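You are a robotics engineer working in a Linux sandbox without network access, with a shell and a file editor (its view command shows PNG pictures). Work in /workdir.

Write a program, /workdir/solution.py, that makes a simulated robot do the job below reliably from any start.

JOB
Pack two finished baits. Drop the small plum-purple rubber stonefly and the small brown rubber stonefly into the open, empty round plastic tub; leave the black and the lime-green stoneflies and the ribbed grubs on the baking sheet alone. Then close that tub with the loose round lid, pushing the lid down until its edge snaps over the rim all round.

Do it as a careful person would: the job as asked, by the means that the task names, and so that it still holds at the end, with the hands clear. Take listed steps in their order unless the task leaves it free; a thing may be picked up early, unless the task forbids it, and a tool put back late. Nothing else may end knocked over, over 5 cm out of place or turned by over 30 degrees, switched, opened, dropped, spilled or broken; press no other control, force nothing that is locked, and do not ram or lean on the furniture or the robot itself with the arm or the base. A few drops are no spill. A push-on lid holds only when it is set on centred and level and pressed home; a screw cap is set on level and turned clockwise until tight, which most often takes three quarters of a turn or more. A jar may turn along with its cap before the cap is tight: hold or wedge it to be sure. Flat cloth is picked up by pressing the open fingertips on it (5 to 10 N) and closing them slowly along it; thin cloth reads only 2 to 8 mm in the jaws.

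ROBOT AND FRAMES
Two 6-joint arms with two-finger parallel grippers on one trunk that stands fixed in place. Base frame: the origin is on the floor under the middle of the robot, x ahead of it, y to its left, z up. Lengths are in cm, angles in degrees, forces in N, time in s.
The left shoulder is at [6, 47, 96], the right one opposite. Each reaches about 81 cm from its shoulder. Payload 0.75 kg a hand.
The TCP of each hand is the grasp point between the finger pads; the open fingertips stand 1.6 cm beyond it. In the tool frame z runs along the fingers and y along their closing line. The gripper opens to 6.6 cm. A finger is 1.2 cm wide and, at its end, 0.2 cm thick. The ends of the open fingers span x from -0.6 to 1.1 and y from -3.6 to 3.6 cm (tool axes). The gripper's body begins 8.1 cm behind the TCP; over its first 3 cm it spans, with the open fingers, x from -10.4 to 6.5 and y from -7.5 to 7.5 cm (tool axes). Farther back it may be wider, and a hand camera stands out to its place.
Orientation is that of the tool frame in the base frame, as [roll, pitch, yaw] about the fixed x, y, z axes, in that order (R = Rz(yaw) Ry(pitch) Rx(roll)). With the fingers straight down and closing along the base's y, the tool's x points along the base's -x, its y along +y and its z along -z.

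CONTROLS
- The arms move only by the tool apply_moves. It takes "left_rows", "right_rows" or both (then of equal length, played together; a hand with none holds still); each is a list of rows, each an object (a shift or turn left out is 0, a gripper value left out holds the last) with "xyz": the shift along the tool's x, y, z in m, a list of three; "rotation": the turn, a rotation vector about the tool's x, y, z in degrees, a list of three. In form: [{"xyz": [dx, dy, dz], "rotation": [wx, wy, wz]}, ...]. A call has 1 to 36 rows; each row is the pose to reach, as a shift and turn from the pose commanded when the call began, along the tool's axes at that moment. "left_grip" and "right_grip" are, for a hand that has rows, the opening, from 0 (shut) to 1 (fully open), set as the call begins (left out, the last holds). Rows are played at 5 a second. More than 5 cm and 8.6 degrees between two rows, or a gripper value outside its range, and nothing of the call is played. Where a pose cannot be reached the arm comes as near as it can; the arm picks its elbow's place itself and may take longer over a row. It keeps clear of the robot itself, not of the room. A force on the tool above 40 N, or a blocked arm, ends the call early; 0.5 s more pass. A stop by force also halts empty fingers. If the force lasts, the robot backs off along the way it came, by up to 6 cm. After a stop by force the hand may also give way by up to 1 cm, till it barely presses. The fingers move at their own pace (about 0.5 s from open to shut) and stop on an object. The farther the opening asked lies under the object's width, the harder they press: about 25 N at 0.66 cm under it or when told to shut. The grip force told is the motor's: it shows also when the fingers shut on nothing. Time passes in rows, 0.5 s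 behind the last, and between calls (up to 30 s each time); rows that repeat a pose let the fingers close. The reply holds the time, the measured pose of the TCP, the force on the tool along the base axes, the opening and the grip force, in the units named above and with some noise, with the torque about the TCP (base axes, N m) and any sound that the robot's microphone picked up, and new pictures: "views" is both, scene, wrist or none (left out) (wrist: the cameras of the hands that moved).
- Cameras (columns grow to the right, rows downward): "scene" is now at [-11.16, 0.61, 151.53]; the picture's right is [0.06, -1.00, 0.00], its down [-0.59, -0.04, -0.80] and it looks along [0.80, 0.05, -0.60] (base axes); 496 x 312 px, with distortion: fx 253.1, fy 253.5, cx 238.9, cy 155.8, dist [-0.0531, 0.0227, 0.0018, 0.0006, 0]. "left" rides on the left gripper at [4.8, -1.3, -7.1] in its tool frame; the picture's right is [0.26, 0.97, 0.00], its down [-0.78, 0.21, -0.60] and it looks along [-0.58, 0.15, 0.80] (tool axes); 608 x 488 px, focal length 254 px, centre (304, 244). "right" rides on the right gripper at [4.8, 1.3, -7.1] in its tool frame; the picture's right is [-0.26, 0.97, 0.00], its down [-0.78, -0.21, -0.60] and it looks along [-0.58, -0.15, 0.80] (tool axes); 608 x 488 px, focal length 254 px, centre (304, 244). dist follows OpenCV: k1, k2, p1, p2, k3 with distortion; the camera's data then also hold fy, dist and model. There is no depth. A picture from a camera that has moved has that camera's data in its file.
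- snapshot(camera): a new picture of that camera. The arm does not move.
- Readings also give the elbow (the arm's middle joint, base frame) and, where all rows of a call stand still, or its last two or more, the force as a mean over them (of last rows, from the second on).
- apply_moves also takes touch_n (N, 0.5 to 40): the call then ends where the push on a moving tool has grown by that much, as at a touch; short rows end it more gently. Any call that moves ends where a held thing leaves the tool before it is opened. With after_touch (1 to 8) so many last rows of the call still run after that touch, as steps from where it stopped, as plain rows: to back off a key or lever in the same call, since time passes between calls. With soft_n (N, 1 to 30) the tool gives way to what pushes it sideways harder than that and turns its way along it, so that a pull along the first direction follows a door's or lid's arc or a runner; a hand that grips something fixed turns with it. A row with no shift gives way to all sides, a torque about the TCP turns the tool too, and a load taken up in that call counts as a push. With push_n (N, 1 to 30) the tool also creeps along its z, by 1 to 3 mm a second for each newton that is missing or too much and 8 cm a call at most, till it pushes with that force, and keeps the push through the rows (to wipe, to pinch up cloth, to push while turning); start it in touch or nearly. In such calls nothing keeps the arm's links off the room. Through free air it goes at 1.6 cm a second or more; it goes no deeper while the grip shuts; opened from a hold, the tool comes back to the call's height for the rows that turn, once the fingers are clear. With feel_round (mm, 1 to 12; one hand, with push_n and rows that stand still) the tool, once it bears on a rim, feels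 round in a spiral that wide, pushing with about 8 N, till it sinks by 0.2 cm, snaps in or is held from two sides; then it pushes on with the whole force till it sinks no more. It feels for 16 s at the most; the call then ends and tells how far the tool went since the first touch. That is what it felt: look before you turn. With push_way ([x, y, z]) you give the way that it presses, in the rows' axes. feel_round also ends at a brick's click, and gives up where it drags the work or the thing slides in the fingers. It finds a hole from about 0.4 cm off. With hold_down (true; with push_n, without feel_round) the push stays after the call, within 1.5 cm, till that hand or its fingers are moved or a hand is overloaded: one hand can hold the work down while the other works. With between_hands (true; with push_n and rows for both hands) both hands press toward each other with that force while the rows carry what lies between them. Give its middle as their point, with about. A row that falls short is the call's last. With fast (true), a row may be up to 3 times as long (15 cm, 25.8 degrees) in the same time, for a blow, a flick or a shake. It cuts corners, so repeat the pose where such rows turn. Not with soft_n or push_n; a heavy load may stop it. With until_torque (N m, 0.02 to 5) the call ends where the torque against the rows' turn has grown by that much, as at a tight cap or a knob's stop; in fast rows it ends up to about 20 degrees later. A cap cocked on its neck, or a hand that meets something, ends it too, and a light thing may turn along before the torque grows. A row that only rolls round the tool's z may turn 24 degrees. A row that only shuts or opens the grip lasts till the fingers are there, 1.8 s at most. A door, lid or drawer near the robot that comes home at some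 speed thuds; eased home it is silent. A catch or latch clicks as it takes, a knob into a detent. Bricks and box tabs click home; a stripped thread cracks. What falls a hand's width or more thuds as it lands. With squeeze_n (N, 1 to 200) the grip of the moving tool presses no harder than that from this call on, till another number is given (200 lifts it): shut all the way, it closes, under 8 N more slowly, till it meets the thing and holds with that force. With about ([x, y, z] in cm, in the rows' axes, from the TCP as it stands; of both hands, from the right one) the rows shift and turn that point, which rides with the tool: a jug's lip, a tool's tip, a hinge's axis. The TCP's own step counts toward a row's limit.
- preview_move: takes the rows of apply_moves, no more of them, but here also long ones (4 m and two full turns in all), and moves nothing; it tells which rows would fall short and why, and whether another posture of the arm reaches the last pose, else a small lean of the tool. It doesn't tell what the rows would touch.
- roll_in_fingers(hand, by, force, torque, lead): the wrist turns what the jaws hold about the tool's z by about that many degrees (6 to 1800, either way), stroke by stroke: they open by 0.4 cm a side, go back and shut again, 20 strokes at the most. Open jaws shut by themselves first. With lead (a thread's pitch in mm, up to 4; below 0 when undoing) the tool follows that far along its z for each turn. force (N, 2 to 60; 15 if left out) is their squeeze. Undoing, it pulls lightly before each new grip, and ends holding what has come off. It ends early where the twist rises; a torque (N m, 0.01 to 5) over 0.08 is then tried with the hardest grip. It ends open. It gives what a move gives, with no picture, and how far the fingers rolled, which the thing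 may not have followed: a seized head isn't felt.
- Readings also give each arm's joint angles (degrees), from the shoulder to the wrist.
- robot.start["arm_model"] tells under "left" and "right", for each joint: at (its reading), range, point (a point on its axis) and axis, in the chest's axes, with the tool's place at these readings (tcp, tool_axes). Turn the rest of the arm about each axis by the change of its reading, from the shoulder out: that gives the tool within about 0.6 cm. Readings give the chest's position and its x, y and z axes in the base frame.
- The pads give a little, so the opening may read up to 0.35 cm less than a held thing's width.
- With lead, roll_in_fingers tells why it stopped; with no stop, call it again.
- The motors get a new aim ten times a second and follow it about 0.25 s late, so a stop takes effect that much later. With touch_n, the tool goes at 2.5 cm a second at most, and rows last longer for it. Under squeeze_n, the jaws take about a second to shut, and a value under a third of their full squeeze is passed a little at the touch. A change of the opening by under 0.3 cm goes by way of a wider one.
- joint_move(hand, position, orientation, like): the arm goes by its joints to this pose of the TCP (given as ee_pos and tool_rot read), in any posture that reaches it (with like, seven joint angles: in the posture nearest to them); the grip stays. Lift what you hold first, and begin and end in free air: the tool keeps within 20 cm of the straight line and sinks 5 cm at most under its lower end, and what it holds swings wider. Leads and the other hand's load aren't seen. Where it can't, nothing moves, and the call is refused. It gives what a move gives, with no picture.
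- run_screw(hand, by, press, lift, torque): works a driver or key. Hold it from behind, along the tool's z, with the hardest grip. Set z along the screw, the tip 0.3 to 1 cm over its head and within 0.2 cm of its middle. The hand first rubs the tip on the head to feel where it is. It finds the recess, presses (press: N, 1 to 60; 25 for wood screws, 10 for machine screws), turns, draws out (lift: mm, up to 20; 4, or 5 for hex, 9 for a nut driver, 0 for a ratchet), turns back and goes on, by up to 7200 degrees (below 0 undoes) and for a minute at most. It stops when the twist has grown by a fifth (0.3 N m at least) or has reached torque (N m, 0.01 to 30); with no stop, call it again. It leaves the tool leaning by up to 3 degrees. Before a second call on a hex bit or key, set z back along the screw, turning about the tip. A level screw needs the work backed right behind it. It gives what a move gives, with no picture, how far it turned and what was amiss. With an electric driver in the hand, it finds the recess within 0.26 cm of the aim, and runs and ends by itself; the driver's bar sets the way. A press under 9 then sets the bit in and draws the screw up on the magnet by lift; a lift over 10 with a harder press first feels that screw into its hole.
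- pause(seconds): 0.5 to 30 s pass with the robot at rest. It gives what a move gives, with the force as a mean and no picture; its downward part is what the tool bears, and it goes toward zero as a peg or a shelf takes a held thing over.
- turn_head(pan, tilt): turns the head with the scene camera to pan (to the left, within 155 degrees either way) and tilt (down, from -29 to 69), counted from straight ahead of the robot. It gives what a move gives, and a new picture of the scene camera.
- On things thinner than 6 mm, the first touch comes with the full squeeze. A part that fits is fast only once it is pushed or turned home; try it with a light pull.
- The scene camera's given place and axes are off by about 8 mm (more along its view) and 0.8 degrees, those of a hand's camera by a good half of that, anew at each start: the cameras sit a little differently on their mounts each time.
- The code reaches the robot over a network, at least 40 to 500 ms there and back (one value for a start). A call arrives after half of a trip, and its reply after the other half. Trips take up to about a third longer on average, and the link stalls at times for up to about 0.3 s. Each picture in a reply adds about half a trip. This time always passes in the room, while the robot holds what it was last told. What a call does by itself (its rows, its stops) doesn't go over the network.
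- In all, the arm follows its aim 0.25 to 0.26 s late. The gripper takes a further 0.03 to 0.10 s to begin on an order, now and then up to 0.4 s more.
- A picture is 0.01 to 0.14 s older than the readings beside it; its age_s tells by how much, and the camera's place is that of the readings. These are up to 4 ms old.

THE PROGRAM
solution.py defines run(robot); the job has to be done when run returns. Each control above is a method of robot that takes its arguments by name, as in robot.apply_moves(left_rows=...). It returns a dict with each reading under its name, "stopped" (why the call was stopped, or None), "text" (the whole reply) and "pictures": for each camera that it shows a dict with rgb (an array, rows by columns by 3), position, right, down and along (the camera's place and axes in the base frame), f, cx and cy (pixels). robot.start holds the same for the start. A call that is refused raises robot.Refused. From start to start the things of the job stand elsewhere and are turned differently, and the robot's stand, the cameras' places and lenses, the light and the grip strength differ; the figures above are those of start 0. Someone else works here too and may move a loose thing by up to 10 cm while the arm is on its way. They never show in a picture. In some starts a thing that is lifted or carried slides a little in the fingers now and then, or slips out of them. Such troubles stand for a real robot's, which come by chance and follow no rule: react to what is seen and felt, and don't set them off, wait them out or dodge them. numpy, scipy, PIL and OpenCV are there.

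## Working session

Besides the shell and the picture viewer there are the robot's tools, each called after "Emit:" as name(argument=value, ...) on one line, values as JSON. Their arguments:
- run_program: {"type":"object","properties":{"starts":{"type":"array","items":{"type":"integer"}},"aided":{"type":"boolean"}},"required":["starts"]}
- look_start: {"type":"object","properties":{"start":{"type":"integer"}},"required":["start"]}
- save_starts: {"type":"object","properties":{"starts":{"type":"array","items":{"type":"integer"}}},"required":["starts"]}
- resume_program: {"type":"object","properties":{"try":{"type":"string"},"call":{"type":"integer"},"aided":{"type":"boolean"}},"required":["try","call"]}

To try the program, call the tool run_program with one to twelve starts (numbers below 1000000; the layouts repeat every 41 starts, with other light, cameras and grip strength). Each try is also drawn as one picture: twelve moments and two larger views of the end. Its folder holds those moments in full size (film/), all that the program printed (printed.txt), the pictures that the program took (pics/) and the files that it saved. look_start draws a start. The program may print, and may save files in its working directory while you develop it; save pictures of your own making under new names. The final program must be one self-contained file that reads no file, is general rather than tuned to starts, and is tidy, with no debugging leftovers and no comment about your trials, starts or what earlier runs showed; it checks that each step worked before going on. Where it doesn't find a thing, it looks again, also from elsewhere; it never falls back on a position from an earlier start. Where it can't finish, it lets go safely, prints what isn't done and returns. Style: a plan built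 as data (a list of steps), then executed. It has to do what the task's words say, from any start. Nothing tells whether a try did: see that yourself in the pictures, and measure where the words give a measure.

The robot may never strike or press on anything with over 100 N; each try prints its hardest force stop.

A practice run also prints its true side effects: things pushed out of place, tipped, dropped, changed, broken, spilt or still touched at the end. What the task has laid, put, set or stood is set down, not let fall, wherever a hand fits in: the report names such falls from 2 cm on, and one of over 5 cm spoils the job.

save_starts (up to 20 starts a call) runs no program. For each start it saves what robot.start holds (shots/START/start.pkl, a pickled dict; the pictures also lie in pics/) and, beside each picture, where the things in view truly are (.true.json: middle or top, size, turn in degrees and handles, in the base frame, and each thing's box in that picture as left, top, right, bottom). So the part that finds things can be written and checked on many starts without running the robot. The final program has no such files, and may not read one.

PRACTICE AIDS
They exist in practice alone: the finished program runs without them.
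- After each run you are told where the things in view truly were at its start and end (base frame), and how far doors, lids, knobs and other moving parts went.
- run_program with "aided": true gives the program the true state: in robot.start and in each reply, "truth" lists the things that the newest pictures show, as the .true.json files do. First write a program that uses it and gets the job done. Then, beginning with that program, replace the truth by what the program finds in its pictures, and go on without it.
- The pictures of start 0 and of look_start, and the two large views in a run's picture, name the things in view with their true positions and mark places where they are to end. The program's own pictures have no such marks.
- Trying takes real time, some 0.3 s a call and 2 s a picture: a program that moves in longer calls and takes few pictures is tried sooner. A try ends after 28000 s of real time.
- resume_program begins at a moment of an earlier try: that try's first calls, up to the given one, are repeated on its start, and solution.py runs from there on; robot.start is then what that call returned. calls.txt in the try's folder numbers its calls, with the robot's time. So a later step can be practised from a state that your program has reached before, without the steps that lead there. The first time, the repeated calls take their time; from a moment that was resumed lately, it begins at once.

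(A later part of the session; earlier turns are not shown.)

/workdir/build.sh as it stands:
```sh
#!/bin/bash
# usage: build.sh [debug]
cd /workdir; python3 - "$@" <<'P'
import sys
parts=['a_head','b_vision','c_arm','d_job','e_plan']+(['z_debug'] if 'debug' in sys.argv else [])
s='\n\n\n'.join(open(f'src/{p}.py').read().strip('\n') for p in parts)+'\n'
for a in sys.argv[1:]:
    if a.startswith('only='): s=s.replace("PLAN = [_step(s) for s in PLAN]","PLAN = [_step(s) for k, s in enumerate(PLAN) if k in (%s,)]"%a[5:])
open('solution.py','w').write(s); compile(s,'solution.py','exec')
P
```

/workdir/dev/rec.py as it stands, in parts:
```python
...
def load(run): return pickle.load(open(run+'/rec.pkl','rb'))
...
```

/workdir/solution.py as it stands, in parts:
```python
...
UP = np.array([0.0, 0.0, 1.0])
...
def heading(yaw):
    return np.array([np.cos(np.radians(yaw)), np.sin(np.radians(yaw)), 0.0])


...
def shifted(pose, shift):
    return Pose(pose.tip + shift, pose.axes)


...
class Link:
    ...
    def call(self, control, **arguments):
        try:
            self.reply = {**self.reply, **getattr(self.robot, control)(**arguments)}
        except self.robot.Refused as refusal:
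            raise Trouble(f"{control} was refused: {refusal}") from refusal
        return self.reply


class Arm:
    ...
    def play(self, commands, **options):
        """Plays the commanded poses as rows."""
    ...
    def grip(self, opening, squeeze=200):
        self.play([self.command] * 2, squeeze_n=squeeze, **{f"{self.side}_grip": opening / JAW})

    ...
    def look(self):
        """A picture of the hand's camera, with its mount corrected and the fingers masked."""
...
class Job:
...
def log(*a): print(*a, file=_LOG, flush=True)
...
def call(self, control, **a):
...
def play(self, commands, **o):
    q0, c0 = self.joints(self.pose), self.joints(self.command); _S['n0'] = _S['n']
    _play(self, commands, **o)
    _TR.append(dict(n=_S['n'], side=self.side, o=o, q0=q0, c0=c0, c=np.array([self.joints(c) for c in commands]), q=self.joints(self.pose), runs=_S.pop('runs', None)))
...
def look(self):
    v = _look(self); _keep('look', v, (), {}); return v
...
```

```bash
cd /workdir; cat src/c_arm.py
```

```text
# ---------------------------------------------------------------- arms

Pose = namedtuple("Pose", "tip axes")


def forward(side, q):
    """The pose of the fingertips at the joint angles `q`."""
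    swivel = about_z(q[0])
    forearm = swivel @ about_y(q[1] + q[2])
    wrist = (SHOULDER[side] + UPPER_ARM * (swivel @ about_y(q[1] + ELBOW_OFFSET))[:, 2]
             + FOREARM * forearm[:, 2])
    axes = forearm @ about_z(q[3]) @ about_y(q[4]) @ about_z(q[5])
    return Pose(wrist + axes @ (HAND + TIP), axes)


def inverse(side, pose, bend):
    """Joint angles for `pose`, with the wrist bent to the side `bend` (1 or -1)."""
    wrist = pose.tip - pose.axes @ (HAND + TIP) - SHOULDER[side]
    cosine = (wrist @ wrist - UPPER_ARM ** 2 - FOREARM ** 2) / (2 * UPPER_ARM * FOREARM)
    elbow = np.arccos(np.clip(cosine, -1, 1))
    upper = np.degrees(np.arctan2(np.hypot(wrist[0], wrist[1]), wrist[2]) - np.arctan2(
        FOREARM * np.sin(elbow), UPPER_ARM + FOREARM * np.cos(elbow)))
    swivel, elbow = bearing(wrist), np.degrees(elbow)
    rest = (about_z(swivel) @ about_y(upper + elbow)).T @ pose.axes
    return np.array([swivel, upper - ELBOW_OFFSET, elbow + ELBOW_OFFSET,
                     bearing(bend * rest[:, 2]),
                     bend * np.degrees(np.arccos(np.clip(rest[2, 2], -1, 1))),
                     bearing(bend * rest[2] * [-1, 1, 0])])


def joint_room(side, poses, bend):
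    """Degrees that the poses leave to the nearest joint limit or to a straight wrist."""
    q = np.array([inverse(side, pose, bend) for pose in poses])
    if len(q) > 1 and abs(np.diff(q, axis=0)).max() > 150:
        return -1.0
    return min((q - JOINT_LOW).min(), (JOINT_HIGH - q).min(), abs(q[:, 4]).min() - 5)


def between(a, b, step=3.0):
    """Poses on the straight way from `a` to `b`, at most `step` cm and 6 degrees apart."""
    rotation = turn_vector(b.axes @ a.axes.T)
    count = int(max(np.linalg.norm(b.tip - a.tip) / step, np.linalg.norm(rotation) / 6)) + 1
    return [Pose(a.tip + (b.tip - a.tip) * t, turn(rotation * t) @ a.axes)
            for t in np.arange(1, count + 1) / count]


def shifted(pose, shift):
    return Pose(pose.tip + shift, pose.axes)


def backed(pose, distance):
    return shifted(pose, -distance * pose.axes[:, 2])


def raised(side, pose):
    """The pose at travel height, drawn in toward the shoulder as far as reach needs."""
    pose = Pose(at_height(pose.tip, max(pose.tip[2], TRAVEL_HEIGHT)), pose.axes)
    wrist = pose.tip - pose.axes @ (HAND + TIP) - SHOULDER[side]
    excess = np.linalg.norm(flat(wrist)) - np.sqrt(EASY_REACH ** 2 - wrist[2] ** 2)
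    return shifted(pose, -max(excess, 0) * unit(flat(wrist)))


def finger_points(side, opening, backs):
    """Corners of a finger's sections at `backs` cm behind its end, in the tool frame."""
    return np.array([[x + flare * back, side * (opening / 2 + out * (0.2 + FLARE[1] * back)),
                      TIP[2] - back]
                     for back in backs for x, flare in zip(TIP_X, FLARE[::2]) for out in (0, 1)])


def hand_points(opening):
    """Points on the fingers and on the parts behind them, measured from the tip."""
    fingers = [finger_points(side, opening, np.arange(0, 9.1, 0.75)) for side in (-1, 1)]
    body = grid(np.linspace(-10.4, 6.5, 9), np.linspace(-7.5, 7.5, 8), [-8.1])
    camera = grid([3.2, 6.5], span(3.4, 1.7), [0.0])
    camera[:, 2] = -7.1 + 0.75 * (camera[:, 0] - 4.8)
    return np.vstack(fingers) - TIP, np.vstack([body, camera]) - TIP


def placed(points, pose):
    return pose.tip + points @ pose.axes.T


def tub_room(points, foot, inside=False):
    """The least gap between the points and the tub's wall, seen from outside or inside."""
    radius, height = np.hypot(*(points - foot).T[:2]), points[:, 2] - foot[2]
    gap = radius - np.interp(height, (0, TUB_HEIGHT), (TUB_FLOOR_RADIUS, TUB_RADIUS))
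    gap = -gap if inside else gap
    over = np.hypot(gap if inside else np.maximum(gap, 0), height - TUB_HEIGHT)
    return np.where(height > TUB_HEIGHT, over, gap).min()


class Link:
    """The robot with its newest readings."""

    def __init__(self, robot):
        self.robot, self.reply = robot, robot.start

    def call(self, control, **arguments):
        try:
            self.reply = {**self.reply, **getattr(self.robot, control)(**arguments)}
        except self.robot.Refused as refusal:
            raise Trouble(f"{control} was refused: {refusal}") from refusal
        return self.reply


class Arm:
    """One arm. It learns how far each joint trails its command and aims ahead by that."""

    def __init__(self, link, side):
        self.link, self.side, self.bend = link, side, 1
        self.command = None  # the commanded pose, while it is known
        self.trail = {1: np.array([-0.3, 0.0, -0.3, -0.3, -0.3, -0.3]),
                      -1: np.array([0.2, 1.8, 0.8, 0.3, 0.3, 0.3])}
        self.mount, self.mount_contrast = np.zeros(3), 0.0
        self.parked = False

    def reading(self, name):
        return self.link.reply[f"{self.side}_{name}"]

    @property
    def pose(self):
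        axes = Rotation.from_euler("xyz", self.reading("tool_rot"), degrees=True).as_matrix()
        return Pose(self.reading("ee_pos") + axes @ TIP, axes)

    @property
    def opening(self):
        return self.reading("opening")

    def joints(self, pose):
        return inverse(self.side, pose, self.bend)

    def swing(self, pose, bend):
        """Goes to `pose` by the joints, which also makes the commanded pose known."""
        like = inverse(self.side, pose, bend) * JOINT_SIGNS[self.side]
        self.command = None
        reply = self.link.call(
            "joint_move", hand=self.side, position=(pose.tip - pose.axes @ TIP).tolist(),
            orientation=Rotation.from_matrix(pose.axes).as_euler("xyz", degrees=True).tolist(),
            like=np.insert(like, 2, 0.0).tolist())
        self.bend = 1 if self.reading("joint angles")[5] > 0 else -1
        if reply["stopped"]:
            raise Trouble(f"the {self.side} arm was stopped: {reply['stopped']}")
        self.command = pose

    def play(self, commands, **options):
        """Plays the commanded poses as rows."""
        for first in range(0, len(commands), 36):
            start, part = self.command, commands[first:first + 36]
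            origin = start.tip - start.axes @ TIP
            rows = [{"xyz": ((pose.tip - pose.axes @ TIP - origin) @ start.axes / 100).tolist(),
                     "rotation": turn_vector(start.axes.T @ pose.axes).tolist()} for pose in part]
            reply = self.link.call("apply_moves", **{f"{self.side}_rows": rows}, **options)
            self.command = part[-1]
            if reply["stopped"]:
                raise Trouble(f"the {self.side} arm was stopped: {reply['stopped']}")

    def commands_along(self, poses):
        """Commands that lead through `poses`, and each joint's last run in one direction."""
        last = self.joints(self.pose)
        trail, runs, commands = last - self.joints(self.command), np.zeros(6), []
        rising, falling = np.minimum(self.trail[1], trail), np.maximum(self.trail[-1], trail)
        for pose in poses:
            q = self.joints(pose)
            change = np.where(abs(q - last) > 0.05, q - last, 0)
            runs = np.where(change * runs < 0, change, runs + change)
            trail = np.select([change > 0, change < 0], [rising, falling], trail)
            if not commands:
                commands.append(forward(self.side, last - trail))
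            commands.append(forward(self.side, q - trail))
            last = last + change
        return commands, runs

    def go(self, goal, step=2.5, free=True):
        """Goes straight to `goal`; a `free` way touches nothing and teaches the trails."""
        poses = between(self.pose, goal, step)
        if joint_room(self.side, poses, self.bend) < 0:
            raise Trouble(f"the {self.side} arm can't reach there")
        commands, runs = self.commands_along(poses)
        self.play(commands + commands[-1:] * 2)
        if free:
            trail = np.clip(self.joints(self.pose) - self.joints(self.command), -4, 4)
            for way in (1, -1):
                self.trail[way] = np.where(way * runs > 0.6, trail, self.trail[way])

    def settle(self, goal, tolerance=0.2, step=2.5):
        """Goes to `goal` and corrects till the readings agree."""
        for _ in range(4):
            self.go(goal, step)
            if np.linalg.norm(self.pose.tip - goal.tip) < tolerance:
                break

    def travel(self, goal, bend=1):
        """Goes to a pose that lies clear above the things on the bench."""
        self.parked = False
        if self.command is None:
            self.swing(self.pose, self.bend)
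        if bend != self.bend or joint_room(self.side, between(self.pose, goal), bend) < 5:
            self.go(raised(self.side, self.pose))
            self.swing(raised(self.side, goal), bend)
        self.go(goal)

    def park(self):
        if not self.parked:
            self.travel(Pose(SHOULDER[self.side] + PARK, pointing(0, 0)))
            self.parked = True

    def grip(self, opening, squeeze=200):
        self.play([self.command] * 2, squeeze_n=squeeze, **{f"{self.side}_grip": opening / JAW})

    def press(self, force, seconds, goal=None):
        """Presses down with `force`, standing still or sliding to `goal`."""
        commands = self.commands_along(between(self.pose, goal, 1.0))[0] if goal else [self.command]
        self.play(commands + commands[-1:] * int(5 * seconds), push_n=force,
                  push_way=(-UP @ self.command.axes).tolist())

    def lift_off(self, height):
        """Rises from a press, after which the commanded height is not known."""
        goal = self.pose.tip[2] + height
        for _ in range(6):
            missing = goal - self.pose.tip[2]
            if missing < 0.4:
                break
            self.play(between(self.command, shifted(self.command, missing * UP), 1.0))
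        self.swing(self.pose, self.bend)

    def look(self):
        """A picture of the hand's camera, with its mount corrected and the fingers masked."""
        picture = self.link.call("snapshot", camera=self.side)["pictures"][self.side]
        tip, axes = self.pose
        origin = tip - axes @ TIP
        if self.opening > JAW - 0.2 and self.mount_contrast < 0.7:
            mount, contrast = mount_offset(View(picture, (picture["position"] - origin) @ axes,
                                                axes.T @ camera_axes(picture)), self.opening)
            if contrast > self.mount_contrast:
                self.mount, self.mount_contrast = mount, contrast
        view = View(picture, picture["position"] + axes @ self.mount)
        for side in (-1, 1):
            view.hide(origin + finger_points(side, self.opening, (0.0, 7.0)) @ axes.T)
        return view
```

```bash
cd /workdir; cat src/d_job.py; cat src/e_plan.py; cat src/z_debug.py
```

```text
# ---------------------------------------------------------------- postures

def shortfall(value, wanted):
    """A cost that is nothing at `wanted` and grows steeply toward zero."""
    return 10 * max(0.0, 1 - value / wanted) ** 2


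def cheapest(options, what):
    """The option of least cost among tuples (cost, ...), without its cost."""
    best = min(options, key=lambda option: option[0], default=None)
    if best is None:
        raise Trouble(f"no posture to {what}")
    return best[1:]


def downward_postures(arm, place, yaws, distance=LOOK_DISTANCE):
    """(cost, pose) for each yaw at which the hand reaches `place` and can look at it."""
    for yaw, lean in product(yaws, range(0, 51, 5)):
        pose = Pose(place, pointing(yaw, lean))
        room = joint_room(arm.side, [backed(pose, distance), shifted(pose, 3.5 * UP), pose], 1)
        if room > 3:
            yield shortfall(room, 20) + (lean / 25) ** 2, pose


def outward_yaws(arm, place, half=30):
    return bearing(place - SHOULDER[arm.side]) + span(half, 15)


def looking_options(arms, place):
    for arm in arms:
        for cost, pose in downward_postures(arm, place, outward_yaws(arm, place, 0)):
            yield cost, arm, pose


def grasp_options(arms, fly, tub):
    fingers, body = hand_points(FLY_OPENING)
    for arm in arms:
        onward = min((cost for cost, _, _ in looking_options([arm], tub)), default=50)
        for skew, half_turn in product(span(50, 10), (0, 180)):
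            yaw = fly.yaw + skew + half_turn
            aside = wrap(yaw - bearing(fly.place - SHOULDER[arm.side]))
            for cost, pose in downward_postures(arm, fly.place, [yaw] if abs(aside) < 115 else []):
                room = min(tub_room(placed(np.vstack([fingers, body]), pose), tub),
                           placed(body, pose)[:, 2].min() - fly.place[2] - 1.0)
                yield (cost + onward + (skew / 22) ** 2 + (aside / 100) ** 2
                       + shortfall(room, 2.0), arm, pose)


def release_options(arm, axes, tub, lying):
    points = np.vstack(hand_points(RELEASE_OPENING))
    for offset in grid(span(2.0, 0.5), span(2.0, 0.5), np.arange(1.2, 4.0, 0.4)):
        pose, aside = Pose(tub + offset, axes), np.hypot(*offset[:2])
        if aside <= 2.1:
            gap = min((np.linalg.norm(flat(fly.place - pose.tip)) for fly in lying), default=3.0)
            yield ((offset[2] / 2) ** 2 + (aside / 4) ** 2 + 0.3 * shortfall(gap, 3.0)
                   + shortfall(tub_room(placed(points, pose), tub, inside=True), 0.9), pose)


def slide_options(arms, start, end, tub):
    fingers, body = hand_points(SLIDE_OPENING)
    for arm in arms:
        for cost, pose in downward_postures(arm, start, outward_yaws(arm, start), 7.0):
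            way = [pose] + between(pose, Pose(end, pose.axes), 5.0)
            room = min(tub_room(placed(np.vstack([fingers, body]), at), tub) for at in way)
            yield cost + shortfall(room, 2.0) + shortfall(joint_room(arm.side, way, 1), 10), arm, pose


def edgewise(side, yaw, pitch):
    """Tool axes with the jaws one over the other and the camera on the upper side."""
    return pointing(yaw, 90 - pitch, 90 if side == "right" else -90)


def pinch_pose(side, lid, yaw):
    return Pose(lid + (BITE - LID_RADIUS) * heading(yaw) + 1.4 * UP,
                edgewise(side, yaw, PINCH_PITCH))


def hook_pose(side, tub, yaw, reach=LID_RADIUS - BITE):
    """Where the hand holds the lid's far skirt just beyond the rim; `reach`: tip to middle."""
    skirt = tub + (LID_RADIUS + OVERSHOOT) * heading(yaw) + (TUB_HEIGHT - HOOK_DEPTH) * UP
    axes = edgewise(side, yaw, HOOK_PITCH)
    upper = axes[:, 1] * np.sign(axes[2, 1])
    return Pose(skirt + LID_HEIGHT / 2 * upper - (reach + LID_RADIUS) * axes[:, 2], axes)


def overlooking(pose):
    """The pose from which an edgewise hand sees the lid or the tub ahead of it."""
    return shifted(backed(pose, 4.0), 7.0 * UP)


def carry_options(arms, lids, tub, inward):
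    """Ways to pinch the lid at one of the places `lids` and hook it on the tub."""
    normal = bearing(inward)
    for arm, bend in product(arms, (1, -1)):
        hooks = []
        for yaw in normal + span(60, 10):
            hook = hook_pose(arm.side, tub, yaw)
            room = joint_room(arm.side, [overlooking(hook), hook, backed(hook, 6)], bend)
            if room > 5:
                hooks.append((shortfall(room, 30), yaw, hook))
        for (lid_cost, lid), skew in product(lids, span(30, 10)):
            pinch = pinch_pose(arm.side, lid, normal + skew)
            poses = [backed(pinch, 5), pinch, overlooking(pinch)]
            room = joint_room(arm.side, poses, bend)
            if room < 5 or not hooks:
                continue
            gap = min(tub_room(placed(np.vstack(hand_points(JAW)), pose), tub) for pose in poses)
            cost, yaw, hook = min(hooks, key=lambda h: h[0] + abs(h[1] - normal - skew) / 100)
            room = min(room, joint_room(arm.side, between(poses[2], overlooking(hook), 8), bend))
            cost += (lid_cost + shortfall(room, 30) + shortfall(gap, 3.0) + (skew / 35) ** 2
                     + shortfall(backed(pinch, 27).tip[0] + 12, 10))
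            yield cost, arm, bend, lid, normal + skew, yaw


def nearest(flies, place):
    return min(flies, key=lambda fly: np.linalg.norm(flat(fly.place - place)), default=None)


# ---------------------------------------------------------------- the job

class Job:
    def __init__(self, robot):
        self.link = Link(robot)
        self.arms = [Arm(self.link, side) for side in SHOULDER]
        self.hand = self.arms[0]  # the arm at work
        self.tub = self.lid = self.edge = None
        self.flies = []  # flies on the bench, as last seen

    def bring(self, arm, pose, bend=1):
        for other in self.arms:
            if other is not arm:
                other.park()
        self.hand = arm
        arm.travel(pose, bend)

    def look_at(self, place, picture=True):
        arm, pose = cheapest(looking_options(self.arms, place), "look there")
        self.bring(arm, backed(pose, LOOK_DISTANCE))
        return picture and arm.look()

    def survey(self):
        """Finds the tub, the lid, the bench's front edge and likely flies with the head."""
        for arm in self.arms:
            arm.park()
        for pan in (0, 25, -25):
            view = View(self.link.call("turn_head", pan=pan, tilt=45)["pictures"]["scene"])
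            tub, lid = (find_round(view, shape, WORK_MIDDLE, WORK_RADIUS, 0.02, 0.3)
                        for shape in (TUB, LID))
            edge = lid and find_front_edge(view, lid.foot, span(70, 1.0), 40)
            if tub and edge:
                self.tub, self.lid, self.edge = tub.foot, lid.foot, edge
                self.flies = [fly for fly in find_flies(view, at_height(tub.foot, BENCH), 40)
                              if (fly.place - edge.point) @ edge.inward > 0]
                return
        raise Trouble("the tub, the lid or the bench's edge is not to be seen")

    def find_fly(self, kind):
        """Looks closely at the likely places, then all round the tub."""
        likely = sorted(self.flies, key=lambda fly: np.linalg.norm(fly.place - self.tub)
                        + 10 * (fly.kind != kind))
        along = np.cross(UP, self.edge.inward)
        places = [fly.place for fly in likely[:4]] + [
            self.tub + deep * self.edge.inward + aside * along for deep, aside in SEARCH]
        for place in places:
            if not any(looking_options(self.arms, place)):
                continue
            seen = find_flies(self.look_at(place), at_height(place, BENCH), 14)
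            self.flies = seen + [fly for fly in self.flies
                                 if np.linalg.norm(flat(fly.place - place)) > 4]
            fly = nearest([fly for fly in seen if fly.kind == kind], place)
            if fly:
                return fly
        raise Trouble(f"the {kind} stonefly is not to be seen")

    def see_fly(self, kind, place, half):
        """The fly in a new picture of the working hand."""
        fly = nearest([fly for fly in find_flies(self.hand.look(), place, half)
                       if fly.kind == kind], place)
        if fly is None:
            raise Trouble(f"the {kind} stonefly is no longer where it was")
        self.flies = [fly] + [other for other in self.flies if other.kind != kind]
        return fly

    def pick_fly(self, kind):
        fly = self.find_fly(kind)
        arm, grasp = cheapest(grasp_options(self.arms, fly, self.tub), "grasp the fly")
        self.bring(arm, backed(grasp, LOOK_DISTANCE))
        seen = self.see_fly(kind, fly.place, 12)
        if np.linalg.norm(seen.place - fly.place) > 2.5 or abs(wrap(seen.yaw - fly.yaw, 180)) > 25:
            raise Trouble(f"the {kind} stonefly has been moved")
        arm.grip(FLY_OPENING)
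        arm.settle(Pose(seen.place + 3.5 * UP, grasp.axes), 0.4)
        fly = self.see_fly(kind, seen.place, 5)
        if np.linalg.norm(fly.place - seen.place) > 2.0:
            raise Trouble(f"the {kind} stonefly has been moved")
        for _ in range(3):
            arm.settle(Pose(fly.place + 1.5 * UP, grasp.axes), 0.3)
            arm.press(3, 2.0)
            tip = arm.pose.tip
            fly = self.see_fly(kind, tip + 0.5 * grasp.axes[2, 0] * UP, 4)
            along, across, _ = flat(fly.place - tip) @ grasp.axes
            if abs(along) < 0.6 and abs(across) < 0.7:
                break
            arm.lift_off(1.5)
        else:
            raise Trouble(f"the fingers don't come down beside the {kind} stonefly")
        arm.grip(0.0, FLY_SQUEEZE)
        arm.lift_off(2.0)
        arm.go(backed(grasp, LOOK_DISTANCE))
        self.check_hold(f"the {kind} stonefly", 0.15, 1.6)

    def check_hold(self, what, least, most):
        if not least < self.hand.opening < most:
            raise Trouble(f"{what} is not in the fingers")

    def see_tub(self, radius=12.0):
        view = self.hand.look()
        tub = find_round(view, TUB, self.tub, radius, 1.0, 4.0)
        if tub is None:
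            raise Trouble("the tub is no longer where it was")
        self.tub, self.upright = tub.foot, tub.axis
        return view

    def drop_fly(self, kind):
        arm = self.hand
        for _ in range(3):
            aim = self.tub
            _, pose = cheapest(looking_options([arm], aim + 3 * UP), "reach the tub")
            above = backed(pose, LOOK_DISTANCE)
            arm.travel(above)
            view = self.see_tub()
            if np.linalg.norm(self.tub - aim) < 2.5:
                break
        release, = cheapest(release_options(arm, pose.axes, self.tub, find_flies(
            view, self.tub, 6, in_tub=True)), "reach into the tub")
        entry = Pose(at_height(release.tip, self.tub[2] + TUB_HEIGHT + 1.5), release.axes)
        arm.settle(entry, 0.3)
        arm.go(release, 1.0)
        self.check_hold(f"the {kind} stonefly", 0.15, 1.6)
        arm.grip(RELEASE_OPENING)
        arm.go(entry, 1.0)
        arm.go(above)
        arm.grip(JAW)
        self.flies = [fly for fly in self.flies if fly.kind != kind]
        if not any(fly.kind == kind for fly in find_flies(self.see_tub(), self.tub, 6, True)):
            print("NOT SEEN IN TUB", kind)

    def see_lid(self, radius=12.0, tilt_doubt=4.0):
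        view = self.hand.look()
        lid = find_round(view, LID, self.lid, radius, 1.0, tilt_doubt)
        if lid is None:
            raise Trouble("the lid is no longer where it was")
        self.lid = lid.foot
        return view, lid

    def depth_of(self, place):
        return (place - self.edge.point) @ self.edge.inward

    def brink_places(self):
        """(cost, place) for the places at the bench's edge to which the lid can be slid."""
        inward = self.edge.inward
        for aside in span(16, 4):
            place = self.lid + (BRINK - self.depth_of(self.lid)) * inward + aside * np.cross(
                UP, inward)
            gap = np.linalg.norm(flat(self.tub) - np.linspace(flat(self.lid), flat(place), 12)[1:],
                                 axis=1).min() - LID_RADIUS - TUB_FLOOR_RADIUS
            yield (aside / 12) ** 2 + 3 * shortfall(gap, 4.0), place

    def slide_lid(self, shift, beyond):
        """Slides the lid under the fingertips, set down `beyond` cm past its middle."""
        start = self.lid + beyond * self.edge.inward + LID_HEIGHT * UP
        arm, pose = cheapest(slide_options([self.hand], start, start + shift, self.tub),
                             "slide the lid")
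        arm.travel(backed(pose, 7.0))
        arm.grip(SLIDE_OPENING)
        arm.settle(shifted(pose, 1.5 * UP), 0.4)
        arm.press(4, 2.0)
        arm.press(4, 0.6, shifted(arm.pose, shift))
        arm.lift_off(2.0)
        self.lid = self.lid + shift

    def slide_lid_to_edge(self):
        """First near the edge, then, with both in one close picture, over it."""
        for _ in range(6):
            aim = self.lid
            close = self.depth_of(aim) < 10
            self.look_at(aim - 2.5 * self.edge.inward, picture=False)
            self.hand.grip(JAW)
            view, lid = self.see_lid()
            if np.linalg.norm(flat(self.lid - aim)) > 3.5:
                continue
            if not close:
                _, _, place, _, _ = cheapest(carry_options(
                    self.arms, list(self.brink_places()), self.tub, self.edge.inward), "take the lid")
                self.slide_lid(place + 4.5 * self.edge.inward - self.lid, -2.0)
                continue
            view.level_by(lid)
            edge = find_front_edge(view, self.lid, bearing(self.edge.inward) + span(6, 1.0), 15)
            if edge is None:
                raise Trouble("the bench's edge is not to be seen")
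            self.edge = edge
            if self.depth_of(self.lid) < BRINK + 0.5:
                return
            self.slide_lid((BRINK - self.depth_of(self.lid)) * edge.inward, 2.0)
        raise Trouble("the lid does not follow the fingers")

    def pinch_lid(self):
        arm, bend, _, yaw, self.hook_yaw = cheapest(carry_options(
            self.arms, [(0, self.lid)], self.tub, self.edge.inward), "pinch the lid")
        self.bring(arm, overlooking(pinch_pose(arm.side, self.lid, yaw)), bend)
        arm.grip(JAW)
        aim = self.lid
        _, lid = self.see_lid(5.0)
        pinch = pinch_pose(arm.side, lid.foot, yaw)
        pinch = Pose(pinch.tip, tilt_to(lid.axis) @ pinch.axes)
        arm.settle(backed(pinch, 4.0), 0.4)
        self.see_lid(2.0)
        arm.settle(pinch, 0.3, 1.0)
        self.held = (lid.foot + 1.0 * UP - arm.pose.tip) @ arm.pose.axes * [1, 0, 1]
        arm.look()
        arm.grip(0.0)
        self.check_hold("the lid", 0.7, 1.6)
        arm.go(shifted(arm.pose, 9 * UP + 2 * self.edge.inward))
        arm.look()
        self.check_hold("the lid", 0.7, 1.6)

    def hook_lid(self):
        arm, yaw = self.hand, self.hook_yaw

        def hook():
            pose = hook_pose(arm.side, self.tub, yaw, self.held[2])
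            rotation = tilt_to(self.upright)
            return Pose(self.tub + rotation @ (pose.tip - self.held[0] * pose.axes[:, 0] - self.tub),
                        rotation @ pose.axes)

        self.upright = UP
        arm.go(overlooking(hook()))
        self.see_tub()
        arm.settle(shifted(hook(), 2.5 * UP), 0.3)
        self.see_tub(2.0)
        self.check_hold("the lid", 0.7, 1.6)
        goal = hook()
        arm.settle(goal, 0.2, 0.7)
        arm.look()
        goal = shifted(goal, -(OVERSHOOT + 0.2) * heading(yaw))
        arm.go(goal, 0.4, free=False)
        arm.look()
        arm.grip(LID_RELEASE_OPENING)
        arm.look()
        arm.go(shifted(goal, -4 * heading(yaw) + 0.7 * UP), 0.5, free=False)
        arm.look()
        arm.go(overlooking(goal))
        arm.look()
        self.lid = self.tub + (TUB_HEIGHT - LID_DEPTH) * UP

    def press_lid(self):
        self.look_at(self.lid, picture=False)
        arm = self.hand
        arm.grip(JAW)
        view, lid = self.see_lid(5.0, 8.0)
        arm.grip(PRESS_OPENING)
        for roll in (0, 90):
            pose = Pose(self.lid + (LID_HEIGHT + 1.5) * UP, about_z(roll) @ arm.pose.axes)
            arm.settle(pose, 0.3)
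            arm.press(18, 3.0)
            arm.lift_off(3.0)
            self.see_lid(2.0, 8.0)

    def let_go(self):
        """Frees the working hand and lifts it clear."""
        arm = self.hand
        if arm.command is None:
            arm.swing(arm.pose, arm.bend)
        if arm.pose.tip[2] < BENCH + 8:
            arm.lift_off(2.0)
            arm.go(raised(arm.side, arm.pose))
        arm.grip(JAW)
# ---------------------------------------------------------------- the plan

Step = namedtuple("Step", "name action arguments again")  # again: the step to go back to

PLAN = [
    Step("find the things", Job.survey, (), "find the things"),
    Step("pick up the plum stonefly", Job.pick_fly, ("plum",), "pick up the plum stonefly"),
    Step("drop the plum stonefly", Job.drop_fly, ("plum",), "pick up the plum stonefly"),
    Step("pick up the brown stonefly", Job.pick_fly, ("brown",), "pick up the brown stonefly"),
    Step("drop the brown stonefly", Job.drop_fly, ("brown",), "pick up the brown stonefly"),
    Step("slide the lid over the edge", Job.slide_lid_to_edge, (), "slide the lid over the edge"),
    Step("pinch the lid", Job.pinch_lid, (), "slide the lid over the edge"),
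    Step("hook the lid on the tub", Job.hook_lid, (), "slide the lid over the edge"),
    Step("press the lid home", Job.press_lid, (), "press the lid home"),
]


def run(robot):
    job, names = Job(robot), [step.name for step in PLAN]
    failures, index = Counter(), 0
    while index < len(PLAN):
        step = PLAN[index]
        try:
            step.action(job, *step.arguments)
            index += 1
        except Trouble as trouble:
            print(f"{step.name}: {trouble}")
            job.let_go()
            failures[step.name] += 1
            index = names.index(step.again)
            if failures[step.name] >= 3:
                break
    for arm in job.arms:
        arm.park()
    print("not done: " + ", ".join(names[index:]) if index < len(PLAN) else "done")
# ---------------------------------------------------------------- DEBUG TAIL
import pickle, traceback, time as _time
np.set_printoptions(precision=2, suppress=True, linewidth=220)
_LOG = open('log.txt', 'w'); _REC = []; _S = dict(n=0, truth={}, step='', job=None)
def log(*a): print(*a, file=_LOG, flush=True)
def _truth(reply):
    T = {}
    for t in reply.get('truth') or []:
        n = t['name']
        if n in ('plum stonefly', 'brown stonefly'): T[n[:-9]] = t
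        elif n in ('tub lid', 'bait tub'):
            if t.get('yaw') == _S.get('fixed_yaw', 999): continue
            T.setdefault(n[-3:] + '_all', []).append(t)
    return T
def _tstr(reply):
    out = []
    for t in reply.get('truth') or []:
        n = t['name']
        if n in ('plum stonefly', 'brown stonefly'): out.append('%s%s y%d' % (n[:2], t['centre'], t.get('yaw', 0)))
        elif n in ('tub lid', 'bait tub'):
            z = t['centre'][2]
            if (n == 'bait tub' and z == 97.4 or n == 'tub lid' and z == 99.9) and not t.get('tilt'): continue
            out.append('%s%s t%s' % (n[-3:], t['centre'], t.get('tilt')))
    return ' '.join(out)
_call = Link.call
def call(self, control, **a):
    r = _call(self, control, **a); _S['n'] += 1
    side = a.get('hand') or ('left' if 'left_rows' in a else 'right' if 'right_rows' in a else a.get('camera'))
    extra = [l for l in r['text'].split('\n') if l.startswith(('heard', 'stopped')) or 'short' in l]
    if control in ('snapshot', 'turn_head'): log('#%d' % _S['n'], control, side, _tstr(r))
    elif side in SHOULDER:
        arm = [x for x in _S['job'].arms if x.side == side][0]
        o = {k: v for k, v in a.items() if k in ('push_n',) or k.endswith('_grip')}
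        log('#%d' % _S['n'], 't%.0f' % r['time'], side[0], 'jm' if control == 'joint_move' else 'r%d' % len(a[side + '_rows']), o or '', 'tip', arm.pose.tip, 'op', r[side + '_opening'], 'q', arm.joints(arm.pose).round(), *extra)
    return r
Link.call = call
_go = Arm.go
def go(self, goal, *a, **k):
    _go(self, goal, *a, **k); log('     err', self.pose.tip - goal.tip, turn_vector(self.pose.axes @ goal.axes.T).round(1))
Arm.go = go
_TR = []
_ca = Arm.commands_along
def ca(self, poses):
    c, r = _ca(self, poses); _S['runs'] = r; return c, r
Arm.commands_along = ca
_play = Arm.play
def play(self, commands, **o):
    q0, c0 = self.joints(self.pose), self.joints(self.command); _S['n0'] = _S['n']
    _play(self, commands, **o)
    _TR.append(dict(n=_S['n'], side=self.side, o=o, q0=q0, c0=c0, c=np.array([self.joints(c) for c in commands]), q=self.joints(self.pose), runs=_S.pop('runs', None)))
Arm.play = play
_look = Arm.look
def look(self):
    v = _look(self); _keep('look', v, (), {}); return v
Arm.look = look
def _png(view):
    if 'png' not in view.__dict__: view.png = cv2.imencode('.png', view.lens['rgb'])[1]
    return view.png
def _keep(name, view, a, k):
    job = _S['job']
    _REC.append(dict(f=name, n=_S['n'], step=_S['step'], side=job.hand.side, pose=tuple(job.hand.pose), opening=job.hand.opening, mount=job.hand.mount,
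                     lens={x: y for x, y in view.lens.items() if x != 'rgb'}, position=view.position, axes=view.axes, held=getattr(job, 'held', None),
                     png=_png(view), hidden=cv2.imencode('.png', view.hidden)[1], args=[tuple(x) if isinstance(x, tuple) else x for x in a], kw=k, truth=job.link.reply.get('truth')))
def _wrap(name, show):
    f = globals()[name]
    def g(*a, **k):
        t = _time.process_time(); r = f(*a, **k)
        view = a[0]; job = _S['job']
        log('   ', name, show(r), '%.1fs' % (_time.process_time() - t))
        if name != 'mount_offset': _keep(name, view, a[1:], k)
        return r
    globals()[name] = g
_wrap('find_flies', lambda r: ['%s %s y%.0f l%.1f' % (f.kind, f.place.round(1), f.yaw, f.length) for f in r])
_wrap('find_round', lambda r: r and '%s axis %s sup %.2f' % (r.foot, np.degrees(r.axis[:2]).round(1), r.support))
_wrap('find_front_edge', lambda r: r and '%s %.1f' % (r.point, bearing(r.inward)))
_wrap('mount_offset', lambda r: r)
for _n in globals().get('_MORE', ()): _wrap(_n, lambda r: r)
_init = Job.__init__
def init(self, robot): _init(self, robot); _S['job'] = self
Job.__init__ = init
def _step(step):
    def action(job, *a):
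        _S['step'] = step.name; log('==', step.name)
        try: step.action(job, *a)
        except Trouble as e: log('!! TROUBLE', e); raise
    return step._replace(action=action)
PLAN = [_step(s) for s in PLAN]
_run = run
def run(robot):
    try: _run(robot)
    except Exception: log(traceback.format_exc()); print(traceback.format_exc()[-600:])
    finally: pickle.dump(_REC, open('rec.pkl', 'wb')); pickle.dump(_TR, open('tr.pkl', 'wb'))
```

```bash
cd /workdir; ls runs/015_start1 runs/015_start1/film runs/012_start1/film; cat dev/x3.py; cat dev/lg.sh; cat dev/rec.py; cat dev/mont.py; dev/lg.sh runs/012_start1 | tail -50
```

```text
runs/012_start1/film:
00_0s.png
01_8s.png
02_24s.png
03_36s.png
04_50s.png
05_61s.png
06_80s.png
07_93s.png
08_105s.png
09_116s.png
10_131s.png
11_144s.png

runs/015_start1:
calls.txt
film
film.png
log.txt
pics
printed.txt
rec.pkl
solution.py

runs/015_start1/film:
00_97s.png
01_109s.png
02_118s.png
03_124s.png
04_130s.png
05_135s.png
06_137s.png
07_143s.png
08_152s.png
09_160s.png
10_171s.png
11_175s.png
def T(job):
    r=job.link.call('snapshot',camera='scene'); o={}
    for t in r['truth']:
        if t['name'] in('tub lid','bait tub') and t['centre'][0]<55: o[t['name'][-3:]]=np.array(t['centre'])
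    return o
def run(robot):
  try:
    job=Job(robot); A=job.arms[1]; A.bend=-1; A.parked=True; B=job.hand=job.arms[0]; h=heading(30)
    A.swing(A.pose,-1); t=T(job)
    off=np.array([-0.8,-0.95,0.2])
    p=Pose(t['lid']+2.5*h+off,pointing(-50,0))
    B.travel(backed(p,11)); B.look(); B.grip(0); B.settle(shifted(p,1.5*UP),0.3); T(job)
    B.play([B.command]*10,push_n=2,push_way=(-UP@B.command.axes).tolist(),hold_down=True); T(job)
    job.hand=A; g=A.pose
    for s in (1,2,3,4):
        A.go(shifted(g,-s*h+0.1*s*UP),0.5,free=False); T(job); A.look()
    A.go(shifted(g,-8*h+4*UP)); T(job); A.look()
    job.hand=B; B.lift_off(3); T(job); B.look()
    t=T(job); B.grip(5.3)
    for yaw in (-50,40,-5,-95):
        B.settle(Pose(t['lid']+off+2*UP,pointing(yaw,0)),0.3); B.press(18,3); T(job); B.lift_off(2); T(job)
  except Exception: log(traceback.format_exc())
  finally: pickle.dump(_REC, open('rec.pkl', 'wb'))
#!/bin/bash
# compact log view
sed -e 's/pl\[[^]]*\] y-\?[0-9]* \?//; s/br\[[^]]*\] y-\?[0-9]* \?//' $1/log.txt | awk '/^     err/{sub(/^ +/," ");printf "%s",$0;next}{printf "\n%s",$0}' | sed -e 's/  */ /g; s/\[ /[/g; s/\. / /g' | cut -c1-210
import pickle,sys,time,json,os
exec(''.join(open('/workdir/src/'+f+'.py').read()+'\n' for f in('a_head','b_vision','c_arm','d_job')))
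np.set_printoptions(precision=2,suppress=True,linewidth=200)
def load(run): return pickle.load(open(run+'/rec.pkl','rb'))
def view_of(r):
    v=View(dict(r['lens'],rgb=cv2.imdecode(r['png'],1)),r['position'],r['axes']); v.hidden=cv2.imdecode(r['hidden'],0); return v
def bgr(v): return np.ascontiguousarray(v.lens['rgb'][...,::-1])
def truth(r):
    T={}
    for t in r['truth'] or []:
        n=t['name']
        if n in('plum stonefly','brown stonefly'): T[n[:-9]]=t
        elif n in('tub lid','bait tub'):
            z=t['centre'][2]
            if (n=='bait tub' and z==97.4 or n=='tub lid' and z==99.9) and not t.get('tilt'): continue
            T[n[-3:]]=t
    return T
def montage(ims,cols,scale,out='dev/a.png'):
    ims=[cv2.resize(i,None,fx=scale,fy=scale,interpolation=cv2.INTER_AREA if scale<1 else cv2.INTER_CUBIC) for i in ims]
    H=max(i.shape[0] for i in ims); W=max(i.shape[1] for i in ims); M=np.zeros((H*((len(ims)+cols-1)//cols),W*cols,3),np.uint8)
    for k,i in enumerate(ims): M[k//cols*H:k//cols*H+i.shape[0],k%cols*W:k%cols*W+i.shape[1]]=i
    cv2.imwrite(out,M)
def label(im,t): cv2.putText(im,str(t),(5,25),0,0.8,(0,255,255),2); return im
if __name__=='__main__':
    run,cols,scale=sys.argv[1],int(sys.argv[2]),float(sys.argv[3]); ns=list(map(int,sys.argv[4:])); ims={}
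    for r in load(run):
        if r['n'] in ns and r['n'] not in ims:
            v=view_of(r); im=bgr(v)
            cv2.drawContours(im,cv2.findContours(v.hidden,cv2.RETR_LIST,cv2.CHAIN_APPROX_NONE)[0],-1,(0,255,0),1); ims[r['n']]=label(im,r['n'])
    montage(list(ims.values()),cols,scale)
import sys,cv2,numpy as np
out=sys.argv[1]; cols=int(sys.argv[2]); sc=float(sys.argv[3]); fs=sys.argv[4:]
ims=[]
for f in fs:
    im=cv2.imread(f); im=cv2.resize(im,None,fx=sc,fy=sc,interpolation=cv2.INTER_CUBIC if sc>1 else cv2.INTER_AREA)
    cv2.putText(im,'/'.join(f.split('/')[-3::2]),(5,15),0,0.5,(0,255,255),1); ims.append(im)
H=max(i.shape[0] for i in ims); W=max(i.shape[1] for i in ims)
rows=(len(ims)+cols-1)//cols
M=np.zeros((H*rows,W*cols,3),np.uint8)
for k,i in enumerate(ims): M[k//cols*H:k//cols*H+i.shape[0],k%cols*W:k%cols*W+i.shape[1]]=i
cv2.imwrite(out,M)
#44 t92 r r2 {'right_grip': 0.0} tip [25.49 -4.77 95.2 ] op 1.05 q [88 18 129 67 -69 61.]
#45 t95 r r7 tip [27.52 -5.01 104.57] op 0.93 q [85 4 125 72 -60 44.] err [0.04 -0.21 0.37] [0.6 0.1 -0.3]
#46 snapshot right tub[32.2, 14.1, 97.0] t0 lid[30.6, -1.9, 104.0] t7
== hook the lid on the tub
#47 t98 r r11 tip [27.17 11.48 110.82] op 0.92 q [86 26 70 108 -57 -6.] err [0.09 -0.02 -0.33] [-0.3 -0.2 -0 ]
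#48 snapshot right tub[32.2, 14.1, 97.0] t0 lid[30.3, 14.2, 109.7] t19
 find_round [31.51 13.42 93.61] axis [1.8 -1.1] sup 0.86 0.2s
#49 t100 r r6 tip [29.96 12.23 104.44] op 0.92 q [82 30 74 103 -51 4.] err [0.04 0.01 -0.62] [-0.7 -0.1 0.2]
#50 t102 r r4 tip [29.87 12.3 105.06] op 0.96 q [83 30 73 104 -51 4.] err [-0.05 0.09 0.01] [-0.1 0.3 -0.3]
#51 snapshot right tub[32.2, 14.1, 97.0] t0 lid[32.9, 15.1, 103.7] t22
 find_round [31.87 13.4 93.81] axis [1.5 -1.4] sup 0.53 0.2s
#52 t104 r r7 tip [30.29 12.18 103.07] op 0.96 q [82 31 76 100 -50 10.] err [0.06 0.03 0.34] [0.5 -0.1 -0.2]
#53 t106 r r4 tip [30.25 12.19 102.84] op 0.95 q [82 31 77 100 -50 9.] err [0.02 0.04 0.1 ] [-0.2 -0.3 0.3]
#54 snapshot right tub[32.2, 14.1, 97.0] t0 lid[33.2, 15.0, 101.3] t22
#55 t108 r r7 tip [29.09 11.52 102.58] op 0.95 q [84 30 79 98 -51 11.] err [0.08 0.05 -0.16] [-0.5 -0.6 0.2]
#56 snapshot right tub[31.1, 13.5, 97.0] t0 lid[32.0, 14.3, 101.1] t22
#57 t110 r r2 {'right_grip': 0.33333333333333337} tip [29.01 11.38 102.43] op 2.22 q [84 30 79 99 -51 11.]
#58 snapshot right tub[31.1, 13.5, 97.0] t0 lid[32.0, 14.2, 100.8] t18
#59 t114 r r12 tip [25.58 9.57 103.27] op 2.22 q [88 25 85 99 -55 14.] err [0.07 0.04 -0.17] [-0.2 -0.1 -0.2]
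#60 snapshot right tub[28.6, 12.4, 97.0] t0 lid[28.7, 12.5, 101.3] t20
#61 t116 r r7 tip [25.65 9.57 111.32] op 2.22 q [87 21 76 108 -57 -2.] err [-0.06 -0.03 0.31] [0 0.3 -0.1]
#62 snapshot right tub[20.7, 8.5, 86.5] t38 lid[25.6, 10.7, 105.6] t81
== press the lid home
#63 t118 r r4 tip [25.68 9.56 111.9 ] op 2.22 q [87 21 75 109 -58 -3.] err [0.03 -0.01 -0.1 ] [0 0 0.]
#64 t122 r jm tip [30.62 -46.86 115.45] op 2.22 q [0 -16 86 -180 -112 -180.] heard: thud
#65 t124 r r4 tip [29.55 -47.01 116.48] op 2.22 q [-0 -19 86 -0 112 0.] err [-0.45 -0.01 0.48] [-0 -1.2 -0.1]
#66 t128 l r17 tip [31.4 14.19 109.57] op 6.6 q [-52 9 68 0 98 -0.] err [0.12 0.03 -0.19] [0.2 -0.1 0.4]
#67 t129 l r2 {'left_grip': 1.0} tip [31.41 14.17 109.59] op 6.6 q [-52 9 68 0 98 -0.]
#68 snapshot left tub[20.7, 8.5, 86.5] t38 lid[46.7, -18.5, 94.6] t180
 mount_offset (array([-0.3 , 0.1 , 0.06]), np.float32(0.6434991)) 0.4s
 find_round None 0.0s
!! TROUBLE the lid is no longer where it was
#69 t131 l r2 {'left_grip': 1.0} tip [31.42 14.14 109.61] op 6.6 q [-52 9 68 0 98 -0.]
== press the lid home
#70 t132 l r4 tip [31.27 14.05 109.73] op 6.6 q [-52 9 68 -0 98 0.] err [-0.01 -0.11 -0.03] [-0.1 0.1 -0.4]
#71 t134 l r2 {'left_grip': 1.0} tip [31.27 14.05 109.77] op 6.6 q [-52 9 68 -0 98 0.]
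#72 snapshot left tub[20.7, 8.5, 86.5] t38 lid[46.7, -18.5, 94.6] t180
 mount_offset (array([-0.3 , 0.1 , 0.02]), np.float32(0.66760254)) 0.3s
 find_round None 0.0s
!! TROUBLE the lid is no longer where it was
#73 t136 l r2 {'left_grip': 1.0} tip [31.25 14.05 109.81] op 6.6 q [-52 9 68 -0 98 0.]
== press the lid home
#74 t137 l r4 tip [31.29 14.23 109.66] op 6.6 q [-52 9 68 0 98 0.] err [0.01 0.06 -0.1 ] [0.4 0 -0.1]
#75 t138 l r2 {'left_grip': 1.0} tip [31.28 14.24 109.65] op 6.6 q [-52 9 68 0 98 0.]
#76 snapshot left tub[20.7, 8.5, 86.5] t38 lid[46.7, -18.5, 94.6] t180
 mount_offset (array([-0.32, 0.08, -0.02]), np.float32(0.6541347)) 0.4s
 find_round None 0.0s
!! TROUBLE the lid is no longer where it was
#77 t140 l r2 {'left_grip': 1.0} tip [31.26 14.26 109.63] op 6.6 q [-52 9 68 0 98 0.]
#78 t144 l r17 tip [30.01 47.08 116.33] op 6.6 q [0 -18 85 -0 112 1.] err [0.01 0.08 0.33] [-0 -0.2 -0.5]
```

View /workdir/start0/pics/000_scene.png

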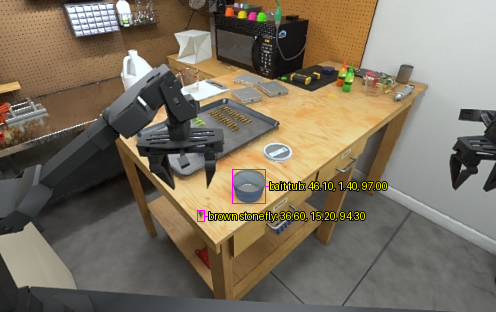

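```bash
cd /workdir; python3 dev/rec.py runs/012_start1 3 0.8 46 48 54 56 58 60; cat start0/pics/*.true.json 2>/dev/null | head -30; python3 -c "
import json
d=json.load(open('shots/1/pics/000_scene.true.json'))
for t in (d if isinstance(d,list) else d.get('things',d)): print(t)
"
```

```text
{'name': 'plum stonefly', 'centre': [48.0, 14.9, 94.3], 'size': [3.6, 0.8, 0.7], 'yaw': 144.0, 'tilt': 0, 'foot_top_z': [94.0, 94.7], 'box': [188, 177, 198, 187]}
{'name': 'bait tub', 'centre': [32.2, 14.1, 97.0], 'size': [10.3, 10.1, 5.9], 'yaw': 81.0, 'tilt': 0, 'foot_top_z': [94.0, 99.9], 'box': [166, 193, 204, 232]}
{'name': 'brown stonefly', 'centre': [45.3, 20.6, 94.3], 'size': [2.7, 0.8, 0.7], 'yaw': -118.0, 'tilt': 0, 'foot_top_z': [94.0, 94.7]}
{'name': 'jug cap', 'centre': [61.9, 17.0, 101.2], 'size': [4.4, 4.3, 1.4], 'yaw': -90.0, 'tilt': 0, 'foot_top_z': [100.5, 101.9], 'box': [184, 139, 196, 148]}
{'name': 'tub lid', 'centre': [42.0, -5.0, 94.6], 'size': [11.4, 11.4, 1.2], 'yaw': -90.0, 'tilt': 0, 'foot_top_z': [94.0, 95.2], 'box': [233, 181, 267, 208]}
{'name': 'tool drawer', 'centre': [43.6, -32.4, 83.5], 'handles': [[23.1, -32.4, 84.0]], 'moves': 'slides', 'axis': [-1.0, 0.0, 0.0], 'now': 0.0, 'shut_open': [0.0, 30.0], 'box': [272, 238, 414, 267]}
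{'name': 'tub lid', 'centre': [62.9, 14.7, 99.9], 'size': [11.4, 11.4, 1.2], 'yaw': -90.0, 'tilt': 0, 'foot_top_z': [99.3, 100.5], 'box': [182, 135, 212, 155]}
{'name': 'hook drawer', 'centre': [43.6, 10.4, 83.5], 'handles': [[23.1, 10.4, 84.0]], 'moves': 'slides', 'axis': [-1.0, 0.0, 0.0], 'now': 0.0, 'shut_open': [0.0, 30.0], 'box': [129, 240, 270, 268]}
{'name': 'plastisol puck', 'centre': [62.9, 14.7, 96.7], 'size': [8.6, 8.6, 3.8], 'yaw': -90.0, 'tilt': 0, 'foot_top_z': [94.8, 98.6], 'box': [189, 152, 207, 161]}
{'name': 'bait tub', 'centre': [62.9, 14.7, 97.4], 'size': [10.3, 10.1, 5.9], 'yaw': -90.0, 'tilt': 0, 'foot_top_z': [94.4, 100.3], 'box': [186, 150, 210, 163]}
{'name': 'chartreuse bottle cap', 'centre': [56.0, -82.0, 108.0], 'size': [2.4, 2.4, 4.3], 'yaw': -90.0, 'tilt': 0, 'foot_top_z': [105.8, 110.1]}
```

View /workdir/dev/a.png

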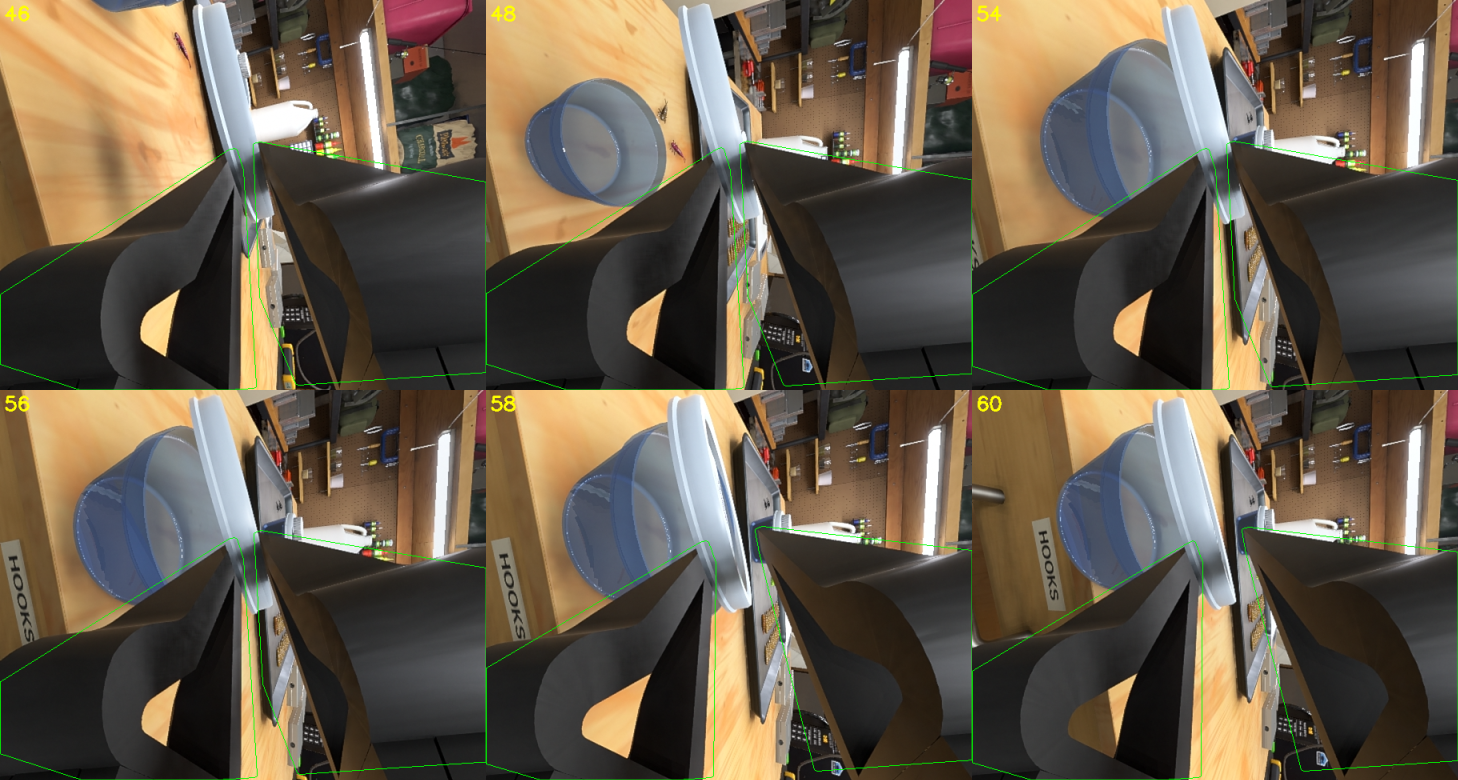

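```bash
cd /workdir; cat > dev/x4.py <<'E'
def T(job):
    r=job.link.call('snapshot',camera='scene'); o={}
    for t in r['truth']:
        if t['name'] in('tub lid','bait tub') and t['centre'][0]<55: o[t['name'][-3:]]=np.array(t['centre'])
    return o
def run(robot):
  try:
    job=Job(robot); A=job.hand=job.arms[1]; A.bend=-1; A.command=A.pose; h=heading(30)
    T(job); A.grip(2.2); T(job)
    g=A.command
    goal=shifted(g,-8*h+2.6*UP)
    A.play([goal]*3,fast=True); T(job); A.look(); T(job)
  except Exception: log(traceback.format_exc())
  finally: pickle.dump(_REC, open('rec.pkl', 'wb'))
E
./build.sh debug; cat dev/x4.py >> solution.py
```

```text
(no output)
```

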